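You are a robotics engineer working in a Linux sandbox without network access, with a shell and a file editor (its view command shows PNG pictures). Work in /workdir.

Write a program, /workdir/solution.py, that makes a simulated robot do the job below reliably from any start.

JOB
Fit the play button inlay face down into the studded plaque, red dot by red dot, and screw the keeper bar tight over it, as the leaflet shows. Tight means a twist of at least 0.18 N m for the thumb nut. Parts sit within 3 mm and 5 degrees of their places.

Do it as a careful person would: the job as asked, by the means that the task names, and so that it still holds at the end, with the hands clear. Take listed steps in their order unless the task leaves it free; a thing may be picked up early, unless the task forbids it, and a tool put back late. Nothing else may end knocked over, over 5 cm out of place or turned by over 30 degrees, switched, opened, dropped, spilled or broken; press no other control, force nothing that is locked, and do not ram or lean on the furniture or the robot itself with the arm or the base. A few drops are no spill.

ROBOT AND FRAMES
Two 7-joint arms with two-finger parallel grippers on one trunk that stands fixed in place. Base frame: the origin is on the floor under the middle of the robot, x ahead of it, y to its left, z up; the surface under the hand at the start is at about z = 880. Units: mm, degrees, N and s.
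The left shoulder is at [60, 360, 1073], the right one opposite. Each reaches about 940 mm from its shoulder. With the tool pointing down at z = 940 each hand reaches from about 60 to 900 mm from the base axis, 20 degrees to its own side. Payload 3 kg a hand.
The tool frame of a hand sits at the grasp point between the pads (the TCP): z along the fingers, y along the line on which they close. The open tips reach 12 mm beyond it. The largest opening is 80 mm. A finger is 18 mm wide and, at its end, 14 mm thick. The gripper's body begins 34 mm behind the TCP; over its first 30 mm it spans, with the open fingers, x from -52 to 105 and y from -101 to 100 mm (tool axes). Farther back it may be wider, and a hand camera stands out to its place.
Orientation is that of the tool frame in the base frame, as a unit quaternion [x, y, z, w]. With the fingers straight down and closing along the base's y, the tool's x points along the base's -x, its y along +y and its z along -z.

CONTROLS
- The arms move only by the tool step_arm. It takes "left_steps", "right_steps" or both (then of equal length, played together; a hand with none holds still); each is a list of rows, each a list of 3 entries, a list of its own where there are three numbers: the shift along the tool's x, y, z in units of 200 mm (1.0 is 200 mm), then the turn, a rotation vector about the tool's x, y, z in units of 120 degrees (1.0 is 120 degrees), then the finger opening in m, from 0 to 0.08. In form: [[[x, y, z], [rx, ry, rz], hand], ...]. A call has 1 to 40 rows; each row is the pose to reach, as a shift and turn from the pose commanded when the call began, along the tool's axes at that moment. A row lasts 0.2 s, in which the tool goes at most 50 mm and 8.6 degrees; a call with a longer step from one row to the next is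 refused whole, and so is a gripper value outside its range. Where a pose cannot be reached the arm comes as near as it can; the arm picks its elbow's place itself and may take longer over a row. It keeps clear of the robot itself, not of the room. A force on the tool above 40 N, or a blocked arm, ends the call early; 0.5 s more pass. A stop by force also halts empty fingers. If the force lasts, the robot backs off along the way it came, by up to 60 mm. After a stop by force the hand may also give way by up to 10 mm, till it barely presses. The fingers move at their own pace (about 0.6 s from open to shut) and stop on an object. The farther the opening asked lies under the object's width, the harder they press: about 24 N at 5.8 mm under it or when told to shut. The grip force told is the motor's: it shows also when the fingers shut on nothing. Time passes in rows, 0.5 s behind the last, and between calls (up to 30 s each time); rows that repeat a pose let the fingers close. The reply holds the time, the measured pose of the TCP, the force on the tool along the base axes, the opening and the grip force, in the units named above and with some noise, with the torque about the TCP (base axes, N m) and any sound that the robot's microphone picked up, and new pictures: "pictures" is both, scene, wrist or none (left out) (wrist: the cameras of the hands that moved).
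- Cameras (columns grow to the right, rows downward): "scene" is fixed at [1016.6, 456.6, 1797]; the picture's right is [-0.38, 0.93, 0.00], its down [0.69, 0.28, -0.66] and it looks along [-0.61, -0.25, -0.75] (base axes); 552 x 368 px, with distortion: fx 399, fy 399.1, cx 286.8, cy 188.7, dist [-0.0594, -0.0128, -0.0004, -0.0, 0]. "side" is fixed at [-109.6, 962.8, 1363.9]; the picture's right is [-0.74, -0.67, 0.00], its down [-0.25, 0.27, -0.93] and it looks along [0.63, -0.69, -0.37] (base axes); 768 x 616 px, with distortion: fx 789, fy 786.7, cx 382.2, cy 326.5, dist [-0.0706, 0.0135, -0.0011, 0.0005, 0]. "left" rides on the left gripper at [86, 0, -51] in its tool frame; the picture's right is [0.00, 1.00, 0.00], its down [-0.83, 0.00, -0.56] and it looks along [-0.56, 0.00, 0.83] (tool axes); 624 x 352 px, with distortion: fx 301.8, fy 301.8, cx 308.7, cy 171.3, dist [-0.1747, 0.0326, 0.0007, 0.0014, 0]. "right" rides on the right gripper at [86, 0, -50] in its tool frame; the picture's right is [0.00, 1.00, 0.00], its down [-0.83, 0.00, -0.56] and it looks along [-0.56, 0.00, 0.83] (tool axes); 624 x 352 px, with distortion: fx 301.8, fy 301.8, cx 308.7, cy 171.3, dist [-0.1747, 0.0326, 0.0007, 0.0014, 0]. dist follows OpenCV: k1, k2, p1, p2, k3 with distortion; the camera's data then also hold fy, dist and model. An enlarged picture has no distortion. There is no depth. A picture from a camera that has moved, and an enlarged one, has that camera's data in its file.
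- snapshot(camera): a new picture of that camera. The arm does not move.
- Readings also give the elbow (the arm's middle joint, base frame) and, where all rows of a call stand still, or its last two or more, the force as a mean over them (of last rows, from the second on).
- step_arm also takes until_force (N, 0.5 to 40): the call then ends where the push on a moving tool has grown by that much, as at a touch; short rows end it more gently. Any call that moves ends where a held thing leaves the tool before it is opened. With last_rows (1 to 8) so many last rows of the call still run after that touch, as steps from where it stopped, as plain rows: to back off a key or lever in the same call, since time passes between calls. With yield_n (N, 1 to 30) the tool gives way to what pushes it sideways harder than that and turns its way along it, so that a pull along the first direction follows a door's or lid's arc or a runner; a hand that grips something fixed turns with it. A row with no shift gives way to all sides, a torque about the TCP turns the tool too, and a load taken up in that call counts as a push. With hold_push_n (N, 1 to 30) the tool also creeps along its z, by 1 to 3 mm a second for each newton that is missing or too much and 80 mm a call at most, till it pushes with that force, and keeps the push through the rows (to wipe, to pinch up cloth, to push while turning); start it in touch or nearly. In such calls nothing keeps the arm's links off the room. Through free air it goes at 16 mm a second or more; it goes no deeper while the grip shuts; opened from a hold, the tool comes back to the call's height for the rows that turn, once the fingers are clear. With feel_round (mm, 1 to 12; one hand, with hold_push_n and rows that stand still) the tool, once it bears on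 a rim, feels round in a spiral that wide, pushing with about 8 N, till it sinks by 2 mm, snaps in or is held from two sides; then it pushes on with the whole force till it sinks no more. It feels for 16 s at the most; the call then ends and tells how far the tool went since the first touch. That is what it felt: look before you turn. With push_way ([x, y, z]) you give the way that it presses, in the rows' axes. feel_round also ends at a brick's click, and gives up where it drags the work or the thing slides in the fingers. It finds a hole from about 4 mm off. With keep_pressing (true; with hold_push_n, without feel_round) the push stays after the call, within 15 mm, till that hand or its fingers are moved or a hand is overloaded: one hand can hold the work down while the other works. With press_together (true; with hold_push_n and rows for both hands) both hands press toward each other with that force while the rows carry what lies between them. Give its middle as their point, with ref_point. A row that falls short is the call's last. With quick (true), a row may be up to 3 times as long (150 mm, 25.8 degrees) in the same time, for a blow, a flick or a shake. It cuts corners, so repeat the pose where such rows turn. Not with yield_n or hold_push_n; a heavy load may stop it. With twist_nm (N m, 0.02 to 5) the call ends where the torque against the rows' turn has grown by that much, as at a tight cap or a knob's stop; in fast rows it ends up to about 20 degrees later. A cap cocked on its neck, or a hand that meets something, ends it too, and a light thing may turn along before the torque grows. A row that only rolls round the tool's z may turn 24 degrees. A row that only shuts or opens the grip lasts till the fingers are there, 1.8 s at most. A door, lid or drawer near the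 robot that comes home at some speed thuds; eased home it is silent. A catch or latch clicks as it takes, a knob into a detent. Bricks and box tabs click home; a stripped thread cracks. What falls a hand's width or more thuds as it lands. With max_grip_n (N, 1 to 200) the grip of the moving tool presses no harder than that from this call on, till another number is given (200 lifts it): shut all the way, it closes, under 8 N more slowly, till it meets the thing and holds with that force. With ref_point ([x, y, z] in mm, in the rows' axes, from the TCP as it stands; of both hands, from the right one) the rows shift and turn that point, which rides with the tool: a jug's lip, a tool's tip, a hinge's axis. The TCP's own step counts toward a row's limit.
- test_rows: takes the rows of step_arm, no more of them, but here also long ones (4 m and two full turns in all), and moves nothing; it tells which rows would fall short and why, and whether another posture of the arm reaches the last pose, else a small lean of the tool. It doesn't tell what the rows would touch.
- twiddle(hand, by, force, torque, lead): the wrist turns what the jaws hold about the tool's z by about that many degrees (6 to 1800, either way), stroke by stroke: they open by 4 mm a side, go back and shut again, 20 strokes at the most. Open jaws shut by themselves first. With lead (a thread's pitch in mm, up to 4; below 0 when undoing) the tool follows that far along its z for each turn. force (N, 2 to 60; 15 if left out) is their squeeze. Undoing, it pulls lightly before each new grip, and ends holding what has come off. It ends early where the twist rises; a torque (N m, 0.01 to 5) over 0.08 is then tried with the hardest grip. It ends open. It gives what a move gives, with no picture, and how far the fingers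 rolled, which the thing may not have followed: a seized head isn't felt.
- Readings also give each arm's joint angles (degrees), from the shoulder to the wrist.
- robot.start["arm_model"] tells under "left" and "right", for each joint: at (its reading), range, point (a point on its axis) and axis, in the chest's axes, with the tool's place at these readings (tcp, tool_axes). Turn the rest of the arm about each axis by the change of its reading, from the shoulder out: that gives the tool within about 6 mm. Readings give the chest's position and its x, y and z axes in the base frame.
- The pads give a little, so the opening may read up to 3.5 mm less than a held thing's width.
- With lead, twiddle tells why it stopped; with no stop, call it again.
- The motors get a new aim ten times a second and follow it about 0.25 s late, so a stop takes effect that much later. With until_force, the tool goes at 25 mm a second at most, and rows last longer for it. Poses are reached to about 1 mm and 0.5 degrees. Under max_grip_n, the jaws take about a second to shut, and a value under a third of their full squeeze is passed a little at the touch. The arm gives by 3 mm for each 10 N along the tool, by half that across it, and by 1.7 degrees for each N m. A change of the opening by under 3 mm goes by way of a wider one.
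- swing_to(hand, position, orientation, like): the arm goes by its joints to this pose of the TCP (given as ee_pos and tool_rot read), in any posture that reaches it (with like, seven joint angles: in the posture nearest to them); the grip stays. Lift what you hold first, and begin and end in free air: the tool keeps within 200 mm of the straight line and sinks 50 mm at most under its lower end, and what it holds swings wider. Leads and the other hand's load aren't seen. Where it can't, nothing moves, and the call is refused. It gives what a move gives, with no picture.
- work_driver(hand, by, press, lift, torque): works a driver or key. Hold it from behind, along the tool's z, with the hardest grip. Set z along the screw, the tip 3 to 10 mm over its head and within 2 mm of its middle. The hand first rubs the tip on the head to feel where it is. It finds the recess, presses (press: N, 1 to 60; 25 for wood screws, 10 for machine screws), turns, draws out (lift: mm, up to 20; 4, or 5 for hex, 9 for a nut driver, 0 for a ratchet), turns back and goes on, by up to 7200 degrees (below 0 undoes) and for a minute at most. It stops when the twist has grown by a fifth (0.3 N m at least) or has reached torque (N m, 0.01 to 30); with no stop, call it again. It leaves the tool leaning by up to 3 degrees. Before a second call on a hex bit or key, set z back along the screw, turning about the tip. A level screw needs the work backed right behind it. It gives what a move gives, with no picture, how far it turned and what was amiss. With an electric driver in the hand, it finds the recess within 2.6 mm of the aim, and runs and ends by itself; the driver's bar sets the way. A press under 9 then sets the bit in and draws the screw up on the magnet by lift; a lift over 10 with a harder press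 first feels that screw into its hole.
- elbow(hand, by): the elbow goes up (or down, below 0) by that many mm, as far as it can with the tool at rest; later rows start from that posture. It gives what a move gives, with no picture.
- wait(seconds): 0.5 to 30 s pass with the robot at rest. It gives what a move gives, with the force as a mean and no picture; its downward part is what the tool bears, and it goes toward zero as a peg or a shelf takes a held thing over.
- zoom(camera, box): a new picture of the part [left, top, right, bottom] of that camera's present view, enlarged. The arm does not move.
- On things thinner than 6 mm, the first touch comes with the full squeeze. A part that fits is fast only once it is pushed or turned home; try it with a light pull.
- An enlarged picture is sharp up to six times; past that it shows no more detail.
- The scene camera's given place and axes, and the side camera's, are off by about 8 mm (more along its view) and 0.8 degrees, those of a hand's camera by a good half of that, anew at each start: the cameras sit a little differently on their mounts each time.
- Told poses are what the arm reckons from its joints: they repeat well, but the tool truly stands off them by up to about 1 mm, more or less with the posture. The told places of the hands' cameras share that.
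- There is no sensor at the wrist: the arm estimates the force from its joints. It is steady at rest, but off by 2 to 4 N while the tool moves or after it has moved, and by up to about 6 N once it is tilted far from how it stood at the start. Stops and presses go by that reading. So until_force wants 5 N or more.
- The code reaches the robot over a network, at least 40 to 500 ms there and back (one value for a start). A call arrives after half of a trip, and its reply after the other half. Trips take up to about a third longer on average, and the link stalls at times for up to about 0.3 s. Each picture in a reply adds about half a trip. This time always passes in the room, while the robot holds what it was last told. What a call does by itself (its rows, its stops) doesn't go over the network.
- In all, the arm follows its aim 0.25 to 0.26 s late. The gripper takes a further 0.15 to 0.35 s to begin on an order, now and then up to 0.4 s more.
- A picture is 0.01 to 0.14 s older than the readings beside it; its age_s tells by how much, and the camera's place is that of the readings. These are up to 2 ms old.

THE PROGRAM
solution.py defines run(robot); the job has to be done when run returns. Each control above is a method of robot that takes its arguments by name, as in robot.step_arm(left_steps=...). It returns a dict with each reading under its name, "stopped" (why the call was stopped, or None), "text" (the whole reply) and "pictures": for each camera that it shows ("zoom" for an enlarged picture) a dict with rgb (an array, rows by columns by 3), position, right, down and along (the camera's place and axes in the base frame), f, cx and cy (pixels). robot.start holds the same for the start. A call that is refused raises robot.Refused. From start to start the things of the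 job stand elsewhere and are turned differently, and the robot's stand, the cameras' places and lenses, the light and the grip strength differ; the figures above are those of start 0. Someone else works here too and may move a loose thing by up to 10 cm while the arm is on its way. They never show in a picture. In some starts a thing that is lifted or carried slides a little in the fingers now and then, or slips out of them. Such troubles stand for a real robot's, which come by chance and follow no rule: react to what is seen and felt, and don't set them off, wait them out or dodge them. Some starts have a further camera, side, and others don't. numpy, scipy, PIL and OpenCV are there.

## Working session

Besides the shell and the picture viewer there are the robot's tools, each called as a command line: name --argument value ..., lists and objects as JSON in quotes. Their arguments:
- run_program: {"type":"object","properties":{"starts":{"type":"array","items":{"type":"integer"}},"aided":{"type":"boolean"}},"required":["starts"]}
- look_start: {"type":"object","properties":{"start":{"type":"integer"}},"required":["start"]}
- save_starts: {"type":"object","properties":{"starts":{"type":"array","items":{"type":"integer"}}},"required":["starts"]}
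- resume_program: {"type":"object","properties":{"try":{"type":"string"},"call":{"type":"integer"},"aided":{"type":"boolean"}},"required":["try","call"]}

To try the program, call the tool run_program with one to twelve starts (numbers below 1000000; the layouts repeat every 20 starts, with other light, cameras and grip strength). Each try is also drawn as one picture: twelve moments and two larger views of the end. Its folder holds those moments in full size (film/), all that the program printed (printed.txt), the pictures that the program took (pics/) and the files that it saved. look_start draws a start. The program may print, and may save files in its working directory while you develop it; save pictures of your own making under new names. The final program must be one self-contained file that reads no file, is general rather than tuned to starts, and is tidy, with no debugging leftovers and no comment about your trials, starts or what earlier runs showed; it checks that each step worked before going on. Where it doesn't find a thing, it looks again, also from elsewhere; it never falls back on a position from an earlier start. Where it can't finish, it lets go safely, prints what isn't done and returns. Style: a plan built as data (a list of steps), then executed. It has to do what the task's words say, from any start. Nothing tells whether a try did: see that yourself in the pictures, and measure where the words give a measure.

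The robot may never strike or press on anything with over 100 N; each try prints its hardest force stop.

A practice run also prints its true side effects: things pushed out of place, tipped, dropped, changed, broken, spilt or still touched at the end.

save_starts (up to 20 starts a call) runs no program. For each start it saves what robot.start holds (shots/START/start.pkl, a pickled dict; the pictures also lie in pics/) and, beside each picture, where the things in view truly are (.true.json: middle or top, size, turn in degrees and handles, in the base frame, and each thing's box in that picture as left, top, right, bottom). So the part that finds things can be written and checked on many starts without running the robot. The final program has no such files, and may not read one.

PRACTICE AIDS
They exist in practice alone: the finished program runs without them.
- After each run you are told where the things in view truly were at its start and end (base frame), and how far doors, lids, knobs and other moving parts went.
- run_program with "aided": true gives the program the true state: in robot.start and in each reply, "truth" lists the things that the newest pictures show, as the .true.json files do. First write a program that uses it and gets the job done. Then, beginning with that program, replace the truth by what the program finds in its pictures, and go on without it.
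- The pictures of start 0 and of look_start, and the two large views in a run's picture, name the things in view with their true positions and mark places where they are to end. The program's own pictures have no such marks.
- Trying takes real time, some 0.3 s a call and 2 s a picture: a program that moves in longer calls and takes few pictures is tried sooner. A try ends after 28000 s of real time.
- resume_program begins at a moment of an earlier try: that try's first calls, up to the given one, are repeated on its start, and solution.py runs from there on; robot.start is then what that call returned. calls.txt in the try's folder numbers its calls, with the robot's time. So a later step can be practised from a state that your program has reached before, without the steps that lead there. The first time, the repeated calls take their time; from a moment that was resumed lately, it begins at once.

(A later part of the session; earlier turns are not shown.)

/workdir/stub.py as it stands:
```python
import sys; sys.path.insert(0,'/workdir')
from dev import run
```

run_program --starts '[120,121,122,123,124,125,126,129,130,131,134,138]' --aided false

```text
start 120: the program ran to its end; ended at 663 s after 383 calls; force stops 0; side effects: none; picture: runs/019_start120/film.png
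truly, at the start (base frame, mm): play button inlay middle [555.0, 195.0, 908.0], turned -90.0 degrees; keeper bar middle [568.0, -96.0, 899.0], turned 179.0 degrees; thumb nut middle [555.0, -236.0, 901.0], turned 50.0 degrees; thumb nut middle [462.0, -227.0, 901.0], turned -152.0 degrees; studded plaque middle [555.0, 20.0, 918.0], turned -90.0 degrees; button kit board middle [555.0, 20.0, 892.0], turned -90.0 degrees; mixing cup middle [725.0, 115.0, 908.0], turned -90.0 degrees; resin mould middle [740.0, 275.0, 888.0], turned -90.0 degrees; glue gun switch middle [893.0, 165.0, 1001.0], slid to 0.0 (shut 0.0, open 8.0); paint pyramid middle [626.0, -430.0, 903.0], turned -91.0 degrees; glue gun trigger middle [879.0, 165.0, 935.0], slid to -0.0 (shut 0.0, open 10.0); hot glue gun middle [874.0, 165.0, 949.0], turned 180.0 degrees; lid middle [900.0, 285.0, 1008.0], turned -80.0 degrees; painted plaque middle [689.0, -473.0, 936.0], turned -90.0 degrees; cork mat middle [800.0, -75.0, 882.0], turned -88.0 degrees; resin bottle middle [900.0, 285.0, 946.0], turned -80.0 degrees
truly, at the end (base frame, mm): play button inlay middle [580.0, 20.0, 910.0], turned -90.0 degrees; keeper bar middle [579.0, 20.0, 920.0], turned -91.0 degrees; thumb nut middle [579.0, -37.0, 931.0], turned -145.0 degrees; thumb nut middle [581.0, 77.0, 931.0], turned -56.0 degrees; play button leaflet middle [563.0, 560.0, 1013.0], turned -85.0 degrees; paint pyramid middle [626.0, -430.0, 903.0], turned -91.0 degrees; painted plaque middle [689.0, -473.0, 936.0], turned -90.0 degrees; paint pyramid middle [643.0, -535.0, 903.0], turned -79.0 degrees; paint pyramid middle [748.0, -420.0, 903.0], turned -52.0 degrees; lid middle [735.0, 585.0, 936.0], turned -90.0 degrees
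truly, parts that move: glue gun switch slides from 0 (shut) to 8 (open) mm: 0 at the start, 0 to 0 on the way, 0 at the end; glue gun trigger slides from 0 (shut) to 10 (open) mm: -0 at the start, -0 to -0 on the way, -0 at the end
done: find the plaque
done: measure it with the right camera
done: measure it with the left camera
done: fit the inlay into the pocket
the keeper bar is no longer where it was; trying again
done: lay the keeper bar over the studs
done: put a nut on the right stud
done: run the right nut down
the thumb nut left the fingers; trying again
the thumb nut left the fingers; trying again
done: put a nut on the left stud
the nut bears 0.25 N m
done: tighten the left nut
the nut bears 0.22 N m
done: tighten the right nut
the nut bears 0.24 N m
done: try the left nut again
the inlay sits 1.0 mm and 0.5 degrees from its place
the keeper bar sits 1.2 mm and 0.6 degrees from its place
the thumb nut sits 0.1 mm and 0.3 degrees from its place
the thumb nut sits 0.4 mm and 0.5 degrees from its place
done: check the work

start 121: the program ran to its end; ended at 714 s after 425 calls; force stops 1, the hardest at 40 N; side effects: none; picture: runs/019_start121/film.png
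truly, at the start (base frame, mm): play button inlay middle [505.0, 195.0, 908.0], turned -90.0 degrees; keeper bar middle [379.0, -141.0, 890.0], turned 89.0 degrees; thumb nut middle [625.0, -231.0, 890.0], turned 174.0 degrees; thumb nut middle [498.0, -167.0, 901.0], turned -173.0 degrees; mixing cup middle [675.0, 115.0, 908.0], turned -90.0 degrees; paint pyramid middle [576.0, -430.0, 903.0], turned -91.0 degrees; studded plaque middle [505.0, 20.0, 918.0], turned -90.0 degrees; glue gun switch middle [843.0, 165.0, 1001.0], slid to 0.0 (shut 0.0, open 8.0); painted plaque middle [639.0, -473.0, 936.0], turned -90.0 degrees; button kit board middle [505.0, 20.0, 892.0], turned -90.0 degrees; resin mould middle [690.0, 275.0, 888.0], turned -90.0 degrees; lid middle [850.0, 285.0, 1008.0], turned -80.0 degrees; hot glue gun middle [824.0, 165.0, 949.0], turned 180.0 degrees; glue gun trigger middle [829.0, 165.0, 935.0], slid to -0.0 (shut 0.0, open 10.0); paint pyramid middle [697.0, -420.0, 903.0], turned -52.0 degrees; paint pyramid middle [593.0, -535.0, 903.0], turned -79.0 degrees
truly, at the end (base frame, mm): play button inlay middle [529.0, 20.0, 910.0], turned -91.0 degrees; keeper bar middle [529.0, 20.0, 920.0], turned 89.0 degrees; thumb nut middle [531.0, 77.0, 931.0], turned 124.0 degrees; thumb nut middle [529.0, -37.0, 931.0], turned -9.0 degrees; play button leaflet middle [525.0, 575.0, 1013.0], turned -87.0 degrees; painted plaque middle [639.0, -473.0, 936.0], turned -90.0 degrees; paint pyramid middle [576.0, -430.0, 903.0], turned -91.0 degrees; paint pyramid middle [593.0, -535.0, 903.0], turned -79.0 degrees; paint pyramid middle [697.0, -420.0, 903.0], turned -52.0 degrees; lid middle [685.0, 585.0, 936.0], turned -90.0 degrees; resin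 mould middle [690.0, 275.0, 888.0], turned -90.0 degrees; paint pyramid middle [717.0, -534.0, 903.0], turned -82.0 degrees; glitter jar middle [685.0, 585.0, 909.0], turned -90.0 degrees
truly, parts that move: glue gun switch slides from 0 (shut) to 8 (open) mm: 0 at the start, 0 to 0 on the way, 0 at the end; glue gun trigger slides from 0 (shut) to 10 (open) mm: -0 at the start, -0 to -0 on the way, -0 at the end
done: find the plaque
done: measure it with the right camera
done: measure it with the left camera
the inlay left the fingers; trying again
done: fit the inlay into the pocket
done: lay the keeper bar over the studs
done: put a nut on the right stud
done: run the right nut down
done: put a nut on the left stud
the nut bears 0.30 N m
done: tighten the left nut
the nut bears 0.32 N m
done: tighten the right nut
the nut bears 0.24 N m
done: try the left nut again
the inlay sits 1.0 mm and 0.5 degrees from its place
the keeper bar sits 1.5 mm and 0.7 degrees from its place
the thumb nut sits 0.5 mm and 0.3 degrees from its place
the thumb nut sits 0.3 mm and 0.3 degrees from its place
done: check the work

start 122: the program ran to its end; ended at 518 s after 277 calls; force stops 0; side effects: none; picture: runs/019_start122/film.png
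truly, at the start (base frame, mm): play button inlay middle [555.0, 145.0, 908.0], turned -90.0 degrees; keeper bar middle [644.0, -226.0, 899.0], turned 165.0 degrees; thumb nut middle [473.0, -238.0, 901.0], turned 30.0 degrees; thumb nut middle [490.0, -326.0, 886.0], turned 78.0 degrees; paint pyramid middle [626.0, -480.0, 903.0], turned -91.0 degrees; painted plaque middle [689.0, -523.0, 936.0], turned -90.0 degrees; mixing cup middle [725.0, 65.0, 908.0], turned -90.0 degrees; paint pyramid middle [643.0, -585.0, 903.0], turned -79.0 degrees; studded plaque middle [555.0, -30.0, 918.0], turned -90.0 degrees; glue gun switch middle [893.0, 115.0, 1001.0], slid to 0.0 (shut 0.0, open 8.0); paint pyramid middle [748.0, -470.0, 903.0], turned -52.0 degrees; button kit board middle [555.0, -30.0, 892.0], turned -90.0 degrees; hot glue gun middle [874.0, 115.0, 949.0], turned 180.0 degrees; glue gun trigger middle [879.0, 115.0, 935.0], slid to -0.0 (shut 0.0, open 10.0); lid middle [900.0, 235.0, 1008.0], turned -80.0 degrees; resin mould middle [740.0, 225.0, 888.0], turned -90.0 degrees
truly, at the end (base frame, mm): play button inlay middle [579.0, -30.0, 910.0], turned -91.0 degrees; keeper bar middle [579.0, -30.0, 920.0], turned -91.0 degrees; thumb nut middle [579.0, -87.0, 931.0], turned -165.0 degrees; thumb nut middle [580.0, 27.0, 931.0], turned 103.0 degrees; play button leaflet middle [559.0, 480.0, 1013.0], turned -95.0 degrees; paint pyramid middle [626.0, -480.0, 903.0], turned -91.0 degrees; painted plaque middle [689.0, -523.0, 936.0], turned -90.0 degrees; paint pyramid middle [643.0, -585.0, 903.0], turned -79.0 degrees; lid middle [735.0, 535.0, 936.0], turned -90.0 degrees; paint pyramid middle [748.0, -470.0, 903.0], turned -52.0 degrees
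truly, parts that move: glue gun switch slides from 0 (shut) to 8 (open) mm: 0 at the start, 0 to 0 on the way, 0 at the end; glue gun trigger slides from 0 (shut) to 10 (open) mm: -0 at the start, -0 to -0 on the way, -0 at the end
done: find the plaque
done: measure it with the right camera
done: measure it with the left camera
done: fit the inlay into the pocket
done: lay the keeper bar over the studs
done: put a nut on the right stud
done: run the right nut down
done: put a nut on the left stud
the nut bears 0.36 N m
done: tighten the left nut
the nut bears 0.37 N m
done: tighten the right nut
the nut bears 0.30 N m
done: try the left nut again
the inlay sits 0.7 mm and 0.4 degrees from its place
the keeper bar sits 1.4 mm and 0.6 degrees from its place
the thumb nut sits 0.5 mm and 0.3 degrees from its place
the thumb nut sits 0.7 mm and 0.2 degrees from its place
done: check the work

start 123: the program ran to its end; ended at 470 s after 286 calls; force stops 0; side effects: none; picture: runs/019_start123/film.png
truly, at the start (base frame, mm): play button inlay middle [505.0, 95.0, 908.0], turned -90.0 degrees; keeper bar middle [552.0, -216.0, 899.0], turned -17.0 degrees; thumb nut middle [402.0, -274.0, 901.0], turned 118.0 degrees; thumb nut middle [524.0, -354.0, 886.0], turned -40.0 degrees; studded plaque middle [505.0, -80.0, 918.0], turned -90.0 degrees; paint pyramid middle [576.0, -530.0, 903.0], turned -91.0 degrees; painted plaque middle [639.0, -573.0, 936.0], turned -90.0 degrees; button kit board middle [505.0, -80.0, 892.0], turned -90.0 degrees; paint pyramid middle [698.0, -520.0, 903.0], turned -52.0 degrees; mixing cup middle [675.0, 15.0, 908.0], turned -90.0 degrees; paint pyramid middle [593.0, -635.0, 903.0], turned -79.0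 degrees; paint pyramid middle [717.0, -634.0, 903.0], turned -82.0 degrees; glue gun switch middle [843.0, 65.0, 1001.0], slid to 0.0 (shut 0.0, open 8.0); resin mould middle [690.0, 175.0, 888.0], turned -90.0 degrees; hot glue gun middle [824.0, 65.0, 949.0], turned 180.0 degrees; glue gun trigger middle [829.0, 65.0, 935.0], slid to -0.0 (shut 0.0, open 10.0)
truly, at the end (base frame, mm): play button inlay middle [530.0, -81.0, 910.0], turned -91.0 degrees; keeper bar middle [529.0, -81.0, 920.0], turned 89.0 degrees; thumb nut middle [531.0, -24.0, 931.0], turned 121.0 degrees; thumb nut middle [529.0, -138.0, 931.0], turned 122.0 degrees; play button leaflet middle [506.0, 417.0, 1013.0], turned -90.0 degrees; lid middle [685.0, 485.0, 936.0], turned -90.0 degrees; paint pyramid middle [576.0, -530.0, 903.0], turned -91.0 degrees; painted plaque middle [639.0, -573.0, 936.0], turned -90.0 degrees; glitter jar middle [685.0, 485.0, 909.0], turned -90.0 degrees; paint pyramid middle [698.0, -520.0, 903.0], turned -52.0 degrees; paint pyramid middle [593.0, -635.0, 903.0], turned -79.0 degrees; resin scale tare button middle [679.0, 575.0, 899.0], slid to -0.0 (shut 0.0, open 2.0)
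truly, parts that move: glue gun switch slides from 0 (shut) to 8 (open) mm: 0 at the start, 0 to 0 on the way, 0 at the end; glue gun trigger slides from 0 (shut) to 10 (open) mm: -0 at the start, -0 to -0 on the way, -0 at the end; resin scale tare button slides from 0 (shut) to 2 (open) mm: -0 at the start, -0 to -0 on the way, -0 at the end
done: find the plaque
done: measure it with the right camera
done: measure it with the left camera
done: fit the inlay into the pocket
done: lay the keeper bar over the studs
done: put a nut on the right stud
done: run the right nut down
done: put a nut on the left stud
the nut bears 0.34 N m
done: tighten the left nut
the nut bears 0.42 N m
done: tighten the right nut
the nut bears 0.32 N m
done: try the left nut again
the inlay sits 0.6 mm and 0.6 degrees from its place
the keeper bar sits 1.5 mm and 0.9 degrees from its place
the thumb nut sits 0.4 mm and 0.3 degrees from its place
the thumb nut sits 1.6 mm and 0.5 degrees from its place
done: check the work

start 124: the program ran to its end; ended at 599 s after 369 calls; force stops 0; side effects: none; picture: runs/019_start124/film.png
truly, at the start (base frame, mm): play button inlay middle [555.0, 195.0, 908.0], turned -90.0 degrees; keeper bar middle [639.0, -191.0, 899.0], turned -117.0 degrees; thumb nut middle [435.0, -130.0, 890.0], turned -30.0 degrees; thumb nut middle [625.0, 125.0, 901.0], turned 58.0 degrees; studded plaque middle [555.0, 20.0, 918.0], turned -90.0 degrees; paint pyramid middle [626.0, -430.0, 903.0], turned -91.0 degrees; button kit board middle [555.0, 20.0, 892.0], turned -90.0 degrees; mixing cup middle [725.0, 115.0, 908.0], turned -90.0 degrees; painted plaque middle [689.0, -473.0, 936.0], turned -90.0 degrees; resin mould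 middle [740.0, 275.0, 888.0], turned -90.0 degrees; paint pyramid middle [747.0, -420.0, 903.0], turned -52.0 degrees; paint pyramid middle [643.0, -535.0, 903.0], turned -79.0 degrees; cork mat middle [800.0, -75.0, 882.0], turned -89.0 degrees; play button leaflet middle [541.0, 552.0, 1013.0], turned -92.0 degrees; glue gun switch middle [893.0, 165.0, 1001.0], slid to 0.0 (shut 0.0, open 8.0); lid middle [900.0, 285.0, 1008.0], turned -80.0 degrees
truly, at the end (base frame, mm): play button inlay middle [580.0, 20.0, 910.0], turned -91.0 degrees; keeper bar middle [579.0, 20.0, 920.0], turned -91.0 degrees; thumb nut middle [581.0, 77.0, 931.0], turned -32.0 degrees; thumb nut middle [579.0, -37.0, 931.0], turned 144.0 degrees; play button leaflet middle [541.0, 552.0, 1013.0], turned -92.0 degrees; paint pyramid middle [626.0, -430.0, 903.0], turned -91.0 degrees; painted plaque middle [689.0, -473.0, 936.0], turned -90.0 degrees; paint pyramid middle [643.0, -535.0, 903.0], turned -79.0 degrees; paint pyramid middle [747.0, -420.0, 903.0], turned -52.0 degrees; lid middle [735.0, 585.0, 936.0], turned -90.0 degrees
truly, parts that move: glue gun switch slides from 0 (shut) to 8 (open) mm: 0 at the start, 0 to 0 on the way, 0 at the end; glue gun trigger slides from 0 (shut) to 10 (open) mm: -0 at the start, -0 to -0 on the way, -0 at the end
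done: find the plaque
done: measure it with the right camera
done: measure it with the left camera
done: fit the inlay into the pocket
the keeper bar is no longer where it was; trying again
done: lay the keeper bar over the studs
the thumb nut left the fingers; trying again
the thumb nut left the fingers; trying again
done: put a nut on the right stud
done: run the right nut down
the thumb nut left the fingers; trying again
the thumb nut left the fingers; trying again
done: put a nut on the left stud
the nut bears 0.22 N m
done: tighten the left nut
the nut bears 0.37 N m
done: tighten the right nut
the nut bears 0.34 N m
done: try the left nut again
the inlay sits 1.3 mm and 0.8 degrees from its place
the keeper bar sits 1.4 mm and 0.6 degrees from its place
the thumb nut sits 0.3 mm and 0.5 degrees from its place
the thumb nut sits 0.6 mm and 0.2 degrees from its place
done: check the work

start 125: the program ran to its end; ended at 620 s after 352 calls; force stops 0; side effects: none; picture: runs/019_start125/film.png
truly, at the start (base frame, mm): play button inlay middle [505.0, 195.0, 908.0], turned -90.0 degrees; keeper bar middle [505.0, -115.0, 899.0], turned 0.0 degrees; thumb nut middle [401.0, -170.0, 901.0], turned -68.0 degrees; thumb nut middle [568.0, -239.0, 901.0], turned -34.0 degrees; painted plaque middle [639.0, -473.0, 936.0], turned -90.0 degrees; paint pyramid middle [576.0, -430.0, 903.0], turned -91.0 degrees; glue gun switch middle [843.0, 165.0, 1001.0], slid to 0.0 (shut 0.0, open 8.0); paint pyramid middle [697.0, -420.0, 903.0], turned -52.0 degrees; lid middle [850.0, 285.0, 1008.0], turned -80.0 degrees; mixing cup middle [675.0, 115.0, 908.0], turned -90.0 degrees; hot glue gun middle [824.0, 165.0, 949.0], turned 180.0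 degrees; glue gun trigger middle [829.0, 165.0, 935.0], slid to -0.0 (shut 0.0, open 10.0); resin mould middle [690.0, 275.0, 888.0], turned -90.0 degrees; paint pyramid middle [717.0, -534.0, 903.0], turned -82.0 degrees; resin bottle middle [850.0, 285.0, 946.0], turned -80.0 degrees; studded plaque middle [505.0, 20.0, 918.0], turned -90.0 degrees
truly, at the end (base frame, mm): play button inlay middle [530.0, 19.0, 910.0], turned -91.0 degrees; keeper bar middle [529.0, 20.0, 920.0], turned 89.0 degrees; thumb nut middle [529.0, -38.0, 931.0], turned 82.0 degrees; thumb nut middle [531.0, 76.0, 931.0], turned -179.0 degrees; play button leaflet middle [511.0, 532.0, 1013.0], turned -98.0 degrees; painted plaque middle [639.0, -473.0, 936.0], turned -90.0 degrees; paint pyramid middle [576.0, -430.0, 903.0], turned -91.0 degrees; paint pyramid middle [593.0, -535.0, 903.0], turned -79.0 degrees; paint pyramid middle [697.0, -420.0, 903.0], turned -52.0 degrees; lid middle [685.0, 585.0, 936.0], turned -90.0 degrees; resin mould middle [690.0, 275.0, 888.0], turned -90.0 degrees; paint pyramid middle [717.0, -534.0, 903.0], turned -82.0 degrees; glitter jar middle [685.0, 585.0, 909.0], turned -90.0 degrees
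truly, parts that move: glue gun switch slides from 0 (shut) to 8 (open) mm: 0 at the start, 0 to 0 on the way, 0 at the end; glue gun trigger slides from 0 (shut) to 10 (open) mm: -0 at the start, -0 to -0 on the way, -0 at the end
done: find the plaque
done: measure it with the right camera
done: measure it with the left camera
done: fit the inlay into the pocket
the keeper bar is no longer where it was; trying again
done: lay the keeper bar over the studs
done: put a nut on the right stud
done: run the right nut down
the thumb nut left the fingers; trying again
done: put a nut on the left stud
the nut bears 0.32 N m
done: tighten the left nut
the nut bears 0.47 N m
done: tighten the right nut
the nut bears 0.37 N m
done: try the left nut again
the inlay sits 0.5 mm and 0.6 degrees from its place
the keeper bar sits 1.6 mm and 0.9 degrees from its place
the thumb nut sits 0.9 mm and 0.3 degrees from its place
the thumb nut sits 1.1 mm and 0.4 degrees from its place
done: check the work

start 126: the program ran to its end; ended at 532 s after 325 calls; force stops 0; side effects: none; picture: runs/019_start126/film.png
truly, at the start (base frame, mm): play button inlay middle [655.0, 195.0, 908.0], turned -90.0 degrees; keeper bar middle [655.0, -115.0, 899.0], turned 0.0 degrees; thumb nut middle [758.0, -257.0, 886.0], turned 5.0 degrees; thumb nut middle [570.0, -180.0, 901.0], turned -55.0 degrees; studded plaque middle [655.0, 20.0, 918.0], turned -90.0 degrees; button kit board middle [655.0, 20.0, 892.0], turned -90.0 degrees; paint pyramid middle [726.0, -430.0, 903.0], turned -91.0 degrees; painted plaque middle [789.0, -473.0, 936.0], turned -90.0 degrees; mixing cup middle [825.0, 115.0, 908.0], turned -90.0 degrees; paint pyramid middle [847.0,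 -420.0, 903.0], turned -52.0 degrees; paint pyramid middle [743.0, -535.0, 903.0], turned -79.0 degrees; resin mould middle [840.0, 275.0, 888.0], turned -90.0 degrees; play button leaflet middle [648.0, 512.0, 1013.0], turned -87.0 degrees
truly, at the end (base frame, mm): play button inlay middle [680.0, 20.0, 910.0], turned -91.0 degrees; keeper bar middle [679.0, 20.0, 920.0], turned 89.0 degrees; thumb nut middle [679.0, -37.0, 931.0], turned 169.0 degrees; thumb nut middle [681.0, 77.0, 931.0], turned 20.0 degrees; play button leaflet middle [653.0, 515.0, 1013.0], turned -86.0 degrees; paint pyramid middle [726.0, -430.0, 903.0], turned -91.0 degrees; painted plaque middle [789.0, -473.0, 936.0], turned -90.0 degrees
truly, parts that move: glue gun switch slides from 0 (shut) to 8 (open) mm: 0 at the start, 0 to 0 on the way, 0 at the end; glue gun trigger slides from 0 (shut) to 10 (open) mm: -0 at the start, -0 to -0 on the way, -0 at the end
done: find the plaque
done: measure it with the right camera
done: measure it with the left camera
done: fit the inlay into the pocket
the keeper bar is no longer where it was; trying again
done: lay the keeper bar over the studs
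done: put a nut on the right stud
done: run the right nut down
the thumb nut left the fingers; trying again
done: put a nut on the left stud
the nut bears 0.31 N m
done: tighten the left nut
the nut bears 0.30 N m
done: tighten the right nut
the nut bears 0.31 N m
done: try the left nut again
the inlay sits 0.8 mm and 0.8 degrees from its place
the keeper bar sits 1.4 mm and 0.9 degrees from its place
the thumb nut sits 0.3 mm and 0.5 degrees from its place
the thumb nut sits 0.7 mm and 0.2 degrees from its place
done: check the work

start 129: the program ran to its end; ended at 502 s after 305 calls; force stops 0; side effects: none; picture: runs/019_start129/film.png
truly, at the start (base frame, mm): play button inlay middle [505.0, 245.0, 908.0], turned -90.0 degrees; keeper bar middle [505.0, -65.0, 899.0], turned 0.0 degrees; thumb nut middle [496.0, -200.0, 892.0], turned 22.0 degrees; thumb nut middle [428.0, 185.0, 901.0], turned -60.0 degrees; lid middle [850.0, 335.0, 1008.0], turned -80.0 degrees; resin mould middle [690.0, 325.0, 888.0], turned -90.0 degrees; glue gun switch middle [843.0, 215.0, 1001.0], slid to 0.0 (shut 0.0, open 8.0); mixing cup middle [675.0, 165.0, 908.0], turned -90.0 degrees; painted plaque middle [639.0, -423.0, 936.0], turned -90.0 degrees; resin bottle middle [850.0, 335.0, 946.0], turned -80.0 degrees; hot glue gun middle [824.0, 215.0, 949.0], turned 180.0 degrees; glue gun trigger middle [829.0, 215.0, 935.0], slid to -0.0 (shut 0.0, open 10.0); paint pyramid middle [576.0, -380.0, 903.0], turned -91.0 degrees; paint pyramid middle [698.0, -370.0, 903.0], turned -52.0 degrees; play button leaflet middle [497.0, 610.0, 1013.0], turned -89.0 degrees; studded plaque middle [505.0, 70.0, 918.0], turned -90.0 degrees
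truly, at the end (base frame, mm): play button inlay middle [530.0, 70.0, 910.0], turned -90.0 degrees; keeper bar middle [530.0, 71.0, 920.0], turned -91.0 degrees; thumb nut middle [531.0, 128.0, 931.0], turned -115.0 degrees; thumb nut middle [530.0, 14.0, 931.0], turned -46.0 degrees; painted plaque middle [639.0, -423.0, 936.0], turned -90.0 degrees; play button leaflet middle [497.0, 610.0, 1013.0], turned -89.0 degrees; paint pyramid middle [576.0, -380.0, 903.0], turned -91.0 degrees; paint pyramid middle [593.0, -485.0, 903.0], turned -79.0 degrees; paint pyramid middle [698.0, -370.0, 903.0], turned -52.0 degrees; paint pyramid middle [717.0, -484.0, 903.0], turned -82.0 degrees; resin mould middle [690.0, 325.0, 888.0], turned -90.0 degrees; lid middle [685.0, 635.0, 936.0], turned -90.0 degrees; lid middle [850.0, 335.0, 1008.0], turned -80.0 degrees
truly, parts that move: glue gun switch slides from 0 (shut) to 8 (open) mm: 0 at the start, 0 to 0 on the way, 0 at the end; glue gun trigger slides from 0 (shut) to 10 (open) mm: -0 at the start, -0 to -0 on the way, -0 at the end
done: find the plaque
done: measure it with the right camera
done: measure it with the left camera
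done: fit the inlay into the pocket
done: lay the keeper bar over the studs
done: put a nut on the right stud
done: run the right nut down
done: put a nut on the left stud
the nut bears 0.24 N m
done: tighten the left nut
the nut bears 0.22 N m
done: tighten the right nut
the nut bears 0.23 N m
done: try the left nut again
the inlay sits 1.0 mm and 0.5 degrees from its place
the keeper bar sits 1.3 mm and 0.8 degrees from its place
the thumb nut sits 0.4 mm and 0.4 degrees from its place
the thumb nut sits 0.6 mm and 0.0 degrees from its place
done: check the work

start 130: the program ran to its end; ended at 570 s after 289 calls; force stops 0; side effects: none; picture: runs/019_start130/film.png
truly, at the start (base frame, mm): play button inlay middle [455.0, 245.0, 908.0], turned -90.0 degrees; keeper bar middle [354.0, -112.0, 899.0], turned -98.0 degrees; thumb nut middle [580.0, 48.0, 887.0], turned 56.0 degrees; thumb nut middle [468.0, -151.0, 901.0], turned 137.0 degrees; glue gun switch middle [793.0, 215.0, 1001.0], slid to 0.0 (shut 0.0, open 8.0); mixing cup middle [625.0, 165.0, 908.0], turned -90.0 degrees; lid middle [800.0, 335.0, 1008.0], turned -80.0 degrees; resin mould middle [640.0, 325.0, 888.0], turned -90.0 degrees; hot glue gun middle [774.0, 215.0, 949.0], turned 180.0 degrees; glue gun trigger middle [779.0, 215.0, 935.0], slid to -0.0 (shut 0.0, open 10.0); resin bottle middle [800.0, 335.0, 946.0], turned -80.0 degrees; studded plaque middle [455.0, 70.0, 918.0], turned -90.0 degrees; button kit board middle [455.0, 70.0, 892.0], turned -90.0 degrees; paint pyramid middle [526.0, -380.0, 903.0], turned -91.0 degrees; painted plaque middle [589.0, -423.0, 936.0], turned -90.0 degrees; curing start key middle [870.0, 455.0, 969.0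], slid to -0.0 (shut 0.0, open 2.0)
truly, at the end (base frame, mm): play button inlay middle [480.0, 70.0, 910.0], turned -91.0 degrees; keeper bar middle [479.0, 70.0, 920.0], turned -91.0 degrees; thumb nut middle [481.0, 127.0, 931.0], turned -10.0 degrees; thumb nut middle [479.0, 13.0, 931.0], turned -73.0 degrees; painted plaque middle [589.0, -423.0, 936.0], turned -90.0 degrees; paint pyramid middle [526.0, -380.0, 903.0], turned -91.0 degrees; paint pyramid middle [543.0, -485.0, 903.0], turned -79.0 degrees; play button leaflet middle [449.0, 623.0, 1013.0], turned -94.0 degrees; paint pyramid middle [648.0, -370.0, 903.0], turned -52.0 degrees; lid middle [800.0, 335.0, 1008.0], turned -80.0 degrees; paint pyramid middle [667.0, -484.0, 903.0], turned -82.0 degrees; resin mould middle [640.0, 325.0, 888.0], turned -90.0 degrees; lid middle [635.0, 635.0, 936.0], turned -90.0 degrees; glue gun switch middle [793.0, 215.0, 1001.0], slid to 0.0 (shut 0.0, open 8.0); mixing cup middle [625.0, 165.0, 908.0], turned -90.0 degrees; glitter jar middle [635.0, 635.0, 909.0], turned -90.0 degrees
truly, parts that move: glue gun switch slides from 0 (shut) to 8 (open) mm: 0 at the start, 0 to 0 on the way, 0 at the end; glue gun trigger slides from 0 (shut) to 10 (open) mm: -0 at the start, -0 to -0 on the way, -0 at the end; curing start key slides from 0 (shut) to 2 (open) mm: -0 at the start, -0 to -0 on the way, -0 at the end
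done: find the plaque
done: measure it with the right camera
done: measure it with the left camera
done: fit the inlay into the pocket
done: lay the keeper bar over the studs
done: put a nut on the right stud
done: run the right nut down
done: put a nut on the left stud
the nut bears 0.21 N m
done: tighten the left nut
the nut bears 0.40 N m
done: tighten the right nut
the nut bears 0.27 N m
done: try the left nut again
the inlay sits 0.3 mm and 0.7 degrees from its place
the keeper bar sits 1.5 mm and 0.7 degrees from its place
the thumb nut sits 0.7 mm and 0.5 degrees from its place
the thumb nut sits 0.8 mm and 0.1 degrees from its place
done: check the work

start 131: the program ran to its end; ended at 733 s after 394 calls; force stops 0; side effects: none; picture: runs/019_start131/film.png
truly, at the start (base frame, mm): play button inlay middle [505.0, 145.0, 908.0], turned -90.0 degrees; keeper bar middle [384.0, -206.0, 891.0], turned -89.0 degrees; thumb nut middle [486.0, -307.0, 886.0], turned -126.0 degrees; thumb nut middle [556.0, -320.0, 886.0], turned 108.0 degrees; painted plaque middle [639.0, -523.0, 936.0], turned -90.0 degrees; studded plaque middle [505.0, -30.0, 918.0], turned -90.0 degrees; paint pyramid middle [576.0, -480.0, 903.0], turned -91.0 degrees; button kit board middle [505.0, -30.0, 892.0], turned -90.0 degrees; mixing cup middle [675.0, 65.0, 908.0], turned -90.0 degrees; paint pyramid middle [593.0, -585.0, 903.0], turned -79.0 degrees; paint pyramid middle [698.0, -470.0, 903.0], turned -52.0 degrees; glue gun switch middle [843.0, 115.0, 1001.0], slid to 0.0 (shut 0.0, open 8.0); paint pyramid middle [717.0, -584.0, 903.0], turned -82.0 degrees; resin mould middle [690.0, 225.0, 888.0], turned -90.0 degrees; hot glue gun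 middle [824.0, 115.0, 949.0], turned 180.0 degrees; glue gun trigger middle [829.0, 115.0, 935.0], slid to -0.0 (shut 0.0, open 10.0)
truly, at the end (base frame, mm): play button inlay middle [530.0, -30.0, 910.0], turned -91.0 degrees; keeper bar middle [529.0, -30.0, 920.0], turned -91.0 degrees; thumb nut middle [531.0, 27.0, 931.0], turned -94.0 degrees; thumb nut middle [529.0, -87.0, 931.0], turned 160.0 degrees; play button leaflet middle [502.0, 470.0, 1013.0], turned -86.0 degrees; painted plaque middle [639.0, -523.0, 936.0], turned -90.0 degrees; paint pyramid middle [576.0, -480.0, 903.0], turned -91.0 degrees; lid middle [685.0, 535.0, 936.0], turned -90.0 degrees; paint pyramid middle [593.0, -585.0, 903.0], turned -79.0 degrees; paint pyramid middle [698.0, -470.0, 903.0], turned -52.0 degrees; glitter jar middle [685.0, 535.0, 909.0], turned -90.0 degrees
truly, parts that move: glue gun switch slides from 0 (shut) to 8 (open) mm: 0 at the start, 0 to 0 on the way, 0 at the end; glue gun trigger slides from 0 (shut) to 10 (open) mm: -0 at the start, -0 to -0 on the way, -0 at the end
done: find the plaque
done: measure it with the right camera
done: measure it with the left camera
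done: fit the inlay into the pocket
done: lay the keeper bar over the studs
done: put a nut on the right stud
done: run the right nut down
done: put a nut on the left stud
the nut bears 0.22 N m
done: tighten the left nut
the nut bears 0.41 N m
done: tighten the right nut
the nut bears 0.26 N m
done: try the left nut again
the inlay sits 0.9 mm and 1.0 degrees from its place
the keeper bar sits 1.4 mm and 0.8 degrees from its place
the thumb nut sits 0.6 mm and 0.3 degrees from its place
the thumb nut sits 0.1 mm and 0.2 degrees from its place
done: check the work

start 134: the program ran to its end; ended at 599 s after 311 calls; force stops 0; side effects: none; picture: runs/019_start134/film.png
truly, at the start (base frame, mm): play button inlay middle [655.0, 145.0, 908.0], turned -90.0 degrees; keeper bar middle [607.0, -183.0, 899.0], turned 9.0 degrees; thumb nut middle [694.0, -263.0, 901.0], turned 131.0 degrees; thumb nut middle [569.0, -325.0, 886.0], turned -149.0 degrees; studded plaque middle [655.0, -30.0, 918.0], turned -90.0 degrees; button kit board middle [655.0, -30.0, 892.0], turned -90.0 degrees; mixing cup middle [825.0, 65.0, 908.0], turned -90.0 degrees; resin mould middle [840.0, 225.0, 888.0], turned -90.0 degrees; play button leaflet middle [649.0, 508.0, 1013.0], turned -88.0 degrees; paint pyramid middle [726.0, -480.0, 903.0], turned -91.0 degrees; painted plaque middle [789.0, -523.0, 936.0], turned -90.0 degrees; glue gun switch middle [993.0, 115.0, 1001.0], slid to 0.0 (shut 0.0, open 8.0); lid middle [1000.0, 235.0, 1008.0], turned -80.0 degrees; paint pyramid middle [743.0, -585.0, 903.0], turned -79.0 degrees
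truly, at the end (base frame, mm): play button inlay middle [681.0, -30.0, 910.0], turned -91.0 degrees; keeper bar middle [679.0, -30.0, 920.0], turned 89.0 degrees; thumb nut middle [680.0, -87.0, 931.0], turned -53.0 degrees; thumb nut middle [681.0, 27.0, 931.0], turned -97.0 degrees; play button leaflet middle [649.0, 508.0, 1013.0], turned -88.0 degrees; paint pyramid middle [726.0, -480.0, 903.0], turned -91.0 degrees
truly, parts that move: glue gun switch slides from 0 (shut) to 8 (open) mm: 0 at the start, 0 to 0 on the way, 0 at the end; glue gun trigger slides from 0 (shut) to 10 (open) mm: -0 at the start, -0 to -0 on the way, -0 at the end
done: find the plaque
done: measure it with the right camera
done: measure it with the left camera
done: fit the inlay into the pocket
done: lay the keeper bar over the studs
done: put a nut on the right stud
done: run the right nut down
done: put a nut on the left stud
the nut bears 0.39 N m
done: tighten the left nut
the nut bears 0.29 N m
done: tighten the right nut
the nut bears 0.39 N m
done: try the left nut again
the inlay sits 0.3 mm and 0.6 degrees from its place
the keeper bar sits 1.4 mm and 0.7 degrees from its place
the thumb nut sits 0.7 mm and 0.2 degrees from its place
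the thumb nut sits 0.7 mm and 0.1 degrees from its place
done: check the work

start 138: the program ran to its end; ended at 482 s after 285 calls; force stops 0; side effects: none; picture: runs/019_start138/film.png
truly, at the start (base frame, mm): play button inlay middle [555.0, 245.0, 908.0], turned -90.0 degrees; keeper bar middle [643.0, -88.0, 899.0], turned 56.0 degrees; thumb nut middle [461.0, -215.0, 886.0], turned -156.0 degrees; thumb nut middle [454.0, -118.0, 901.0], turned -85.0 degrees; studded plaque middle [555.0, 70.0, 918.0], turned -90.0 degrees; button kit board middle [555.0, 70.0, 892.0], turned -90.0 degrees; mixing cup middle [725.0, 165.0, 908.0], turned -90.0 degrees; painted plaque middle [689.0, -423.0, 936.0], turned -90.0 degrees; paint pyramid middle [626.0, -380.0, 903.0], turned -91.0 degrees; paint pyramid middle [643.0, -485.0, 903.0], turned -79.0 degrees; paint pyramid middle [748.0, -370.0, 903.0], turned -52.0 degrees; resin mould middle [740.0, 325.0, 888.0], turned -90.0 degrees; glue gun switch middle [893.0, 215.0, 1001.0], slid to 0.0 (shut 0.0, open 8.0); paint pyramid middle [767.0, -484.0, 903.0], turned -82.0 degrees; glue gun trigger middle [879.0, 215.0, 935.0], slid to -0.0 (shut 0.0, open 10.0); hot glue gun middle [874.0, 215.0, 949.0], turned 180.0 degrees
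truly, at the end (base frame, mm): play button inlay middle [580.0, 69.0, 910.0], turned -91.0 degrees; keeper bar middle [579.0, 70.0, 920.0], turned 89.0 degrees; thumb nut middle [581.0, 127.0, 931.0], turned 46.0 degrees; thumb nut middle [579.0, 13.0, 931.0], turned 64.0 degrees; play button leaflet middle [560.0, 599.0, 1013.0], turned -85.0 degrees; painted plaque middle [689.0, -423.0, 936.0], turned -90.0 degrees; paint pyramid middle [626.0, -380.0, 903.0], turned -91.0 degrees; paint pyramid middle [643.0, -485.0, 903.0], turned -79.0 degrees; paint pyramid middle [748.0, -370.0, 903.0], turned -52.0 degrees
truly, parts that move: glue gun switch slides from 0 (shut) to 8 (open) mm: 0 at the start, 0 to 0 on the way, 0 at the end; glue gun trigger slides from 0 (shut) to 10 (open) mm: -0 at the start, -0 to -0 on the way, -0 at the end
done: find the plaque
done: measure it with the right camera
done: measure it with the left camera
done: fit the inlay into the pocket
done: lay the keeper bar over the studs
done: put a nut on the right stud
done: run the right nut down
done: put a nut on the left stud
the nut bears 0.22 N m
done: tighten the left nut
the nut bears 0.29 N m
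done: tighten the right nut
the nut bears 0.33 N m
done: try the left nut again
the inlay sits 0.9 mm and 0.8 degrees from its place
the keeper bar sits 1.5 mm and 0.7 degrees from its place
the thumb nut sits 0.6 mm and 0.1 degrees from its place
the thumb nut sits 0.8 mm and 0.5 degrees from its place
done: check the work
```

```bash
cd /workdir; ls runs/019_start121 runs/019_start121/film; head -5 runs/019_start121/calls.txt | cut -c1-300; grep -n -i -E "force|stop" runs/019_start121/calls.txt | grep -v until_force | head | cut -c1-300; cat tw2.py
```

```text
runs/019_start121:
calls.txt
film
film.png
pics
printed.txt
solution.py

runs/019_start121/film:
00_0s.png
01_28s.png
02_67s.png
03_95s.png
04_129s.png
05_177s.png
06_240s.png
07_297s.png
08_372s.png
09_462s.png
10_601s.png
11_714s.png
1 2.2 s step_arm
2 4.6 s step_arm
3 4.7 s snapshot
4 7.7 s step_arm
5 7.8 s zoom
import sys,re
for run in sys.argv[1:]:
    out=[]; on=False; g=0; tw=''
    for l in open(f'runs/{run}/dbg.txt'):
        if 'stroke>roll' in l:
            g=re.search(r' op \S+ (\S+)',l)[1]; tw='T' if 'torque grew' in l else ''
        if l.startswith('##'):
            if 'bears' in l: out.append('|')
            on=on or 'run the right' in l
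        if on and 'STROKE' in l:
            w=l.split(); out.append(('' if w[1]=='6.5' else 's'+tw)+f'{float(w[2])*100:.0f}@{float(w[4]):.0f}')
    s=' '.join(out); print(run[4:],'g',g,' '.join(out[5:]))
```

View /workdir/runs/019_start121/film.png

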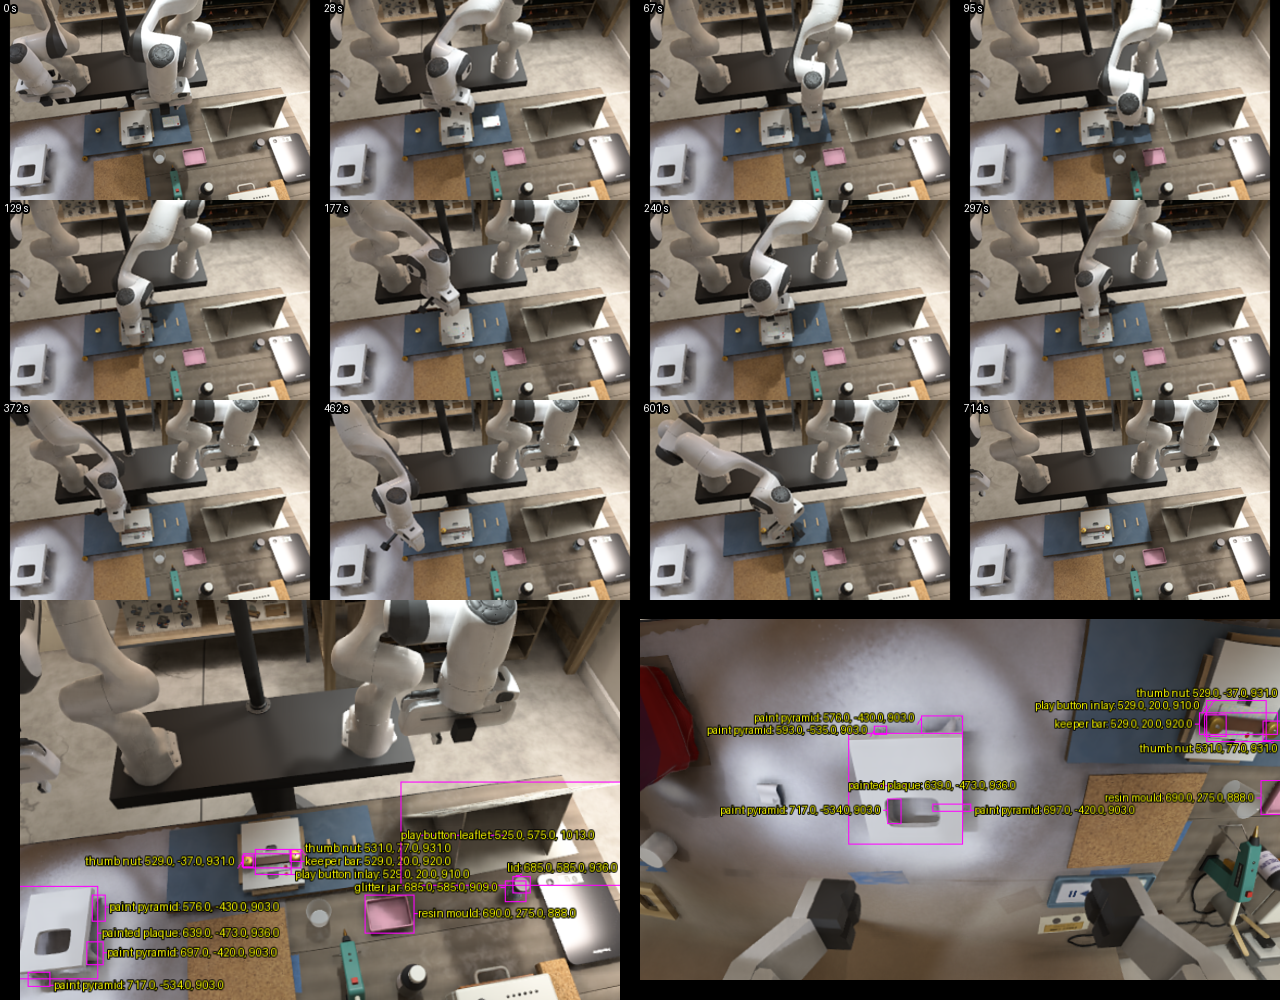

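```bash
cd /workdir; cp core.py good_019.py; cp stub.py solution.py; echo '{"86": [4, ["inlay", "insert>travel", 0.8], ["inlay", "insert>travel", 0.75]]}' > drops.json
```

```text
(no output)
```

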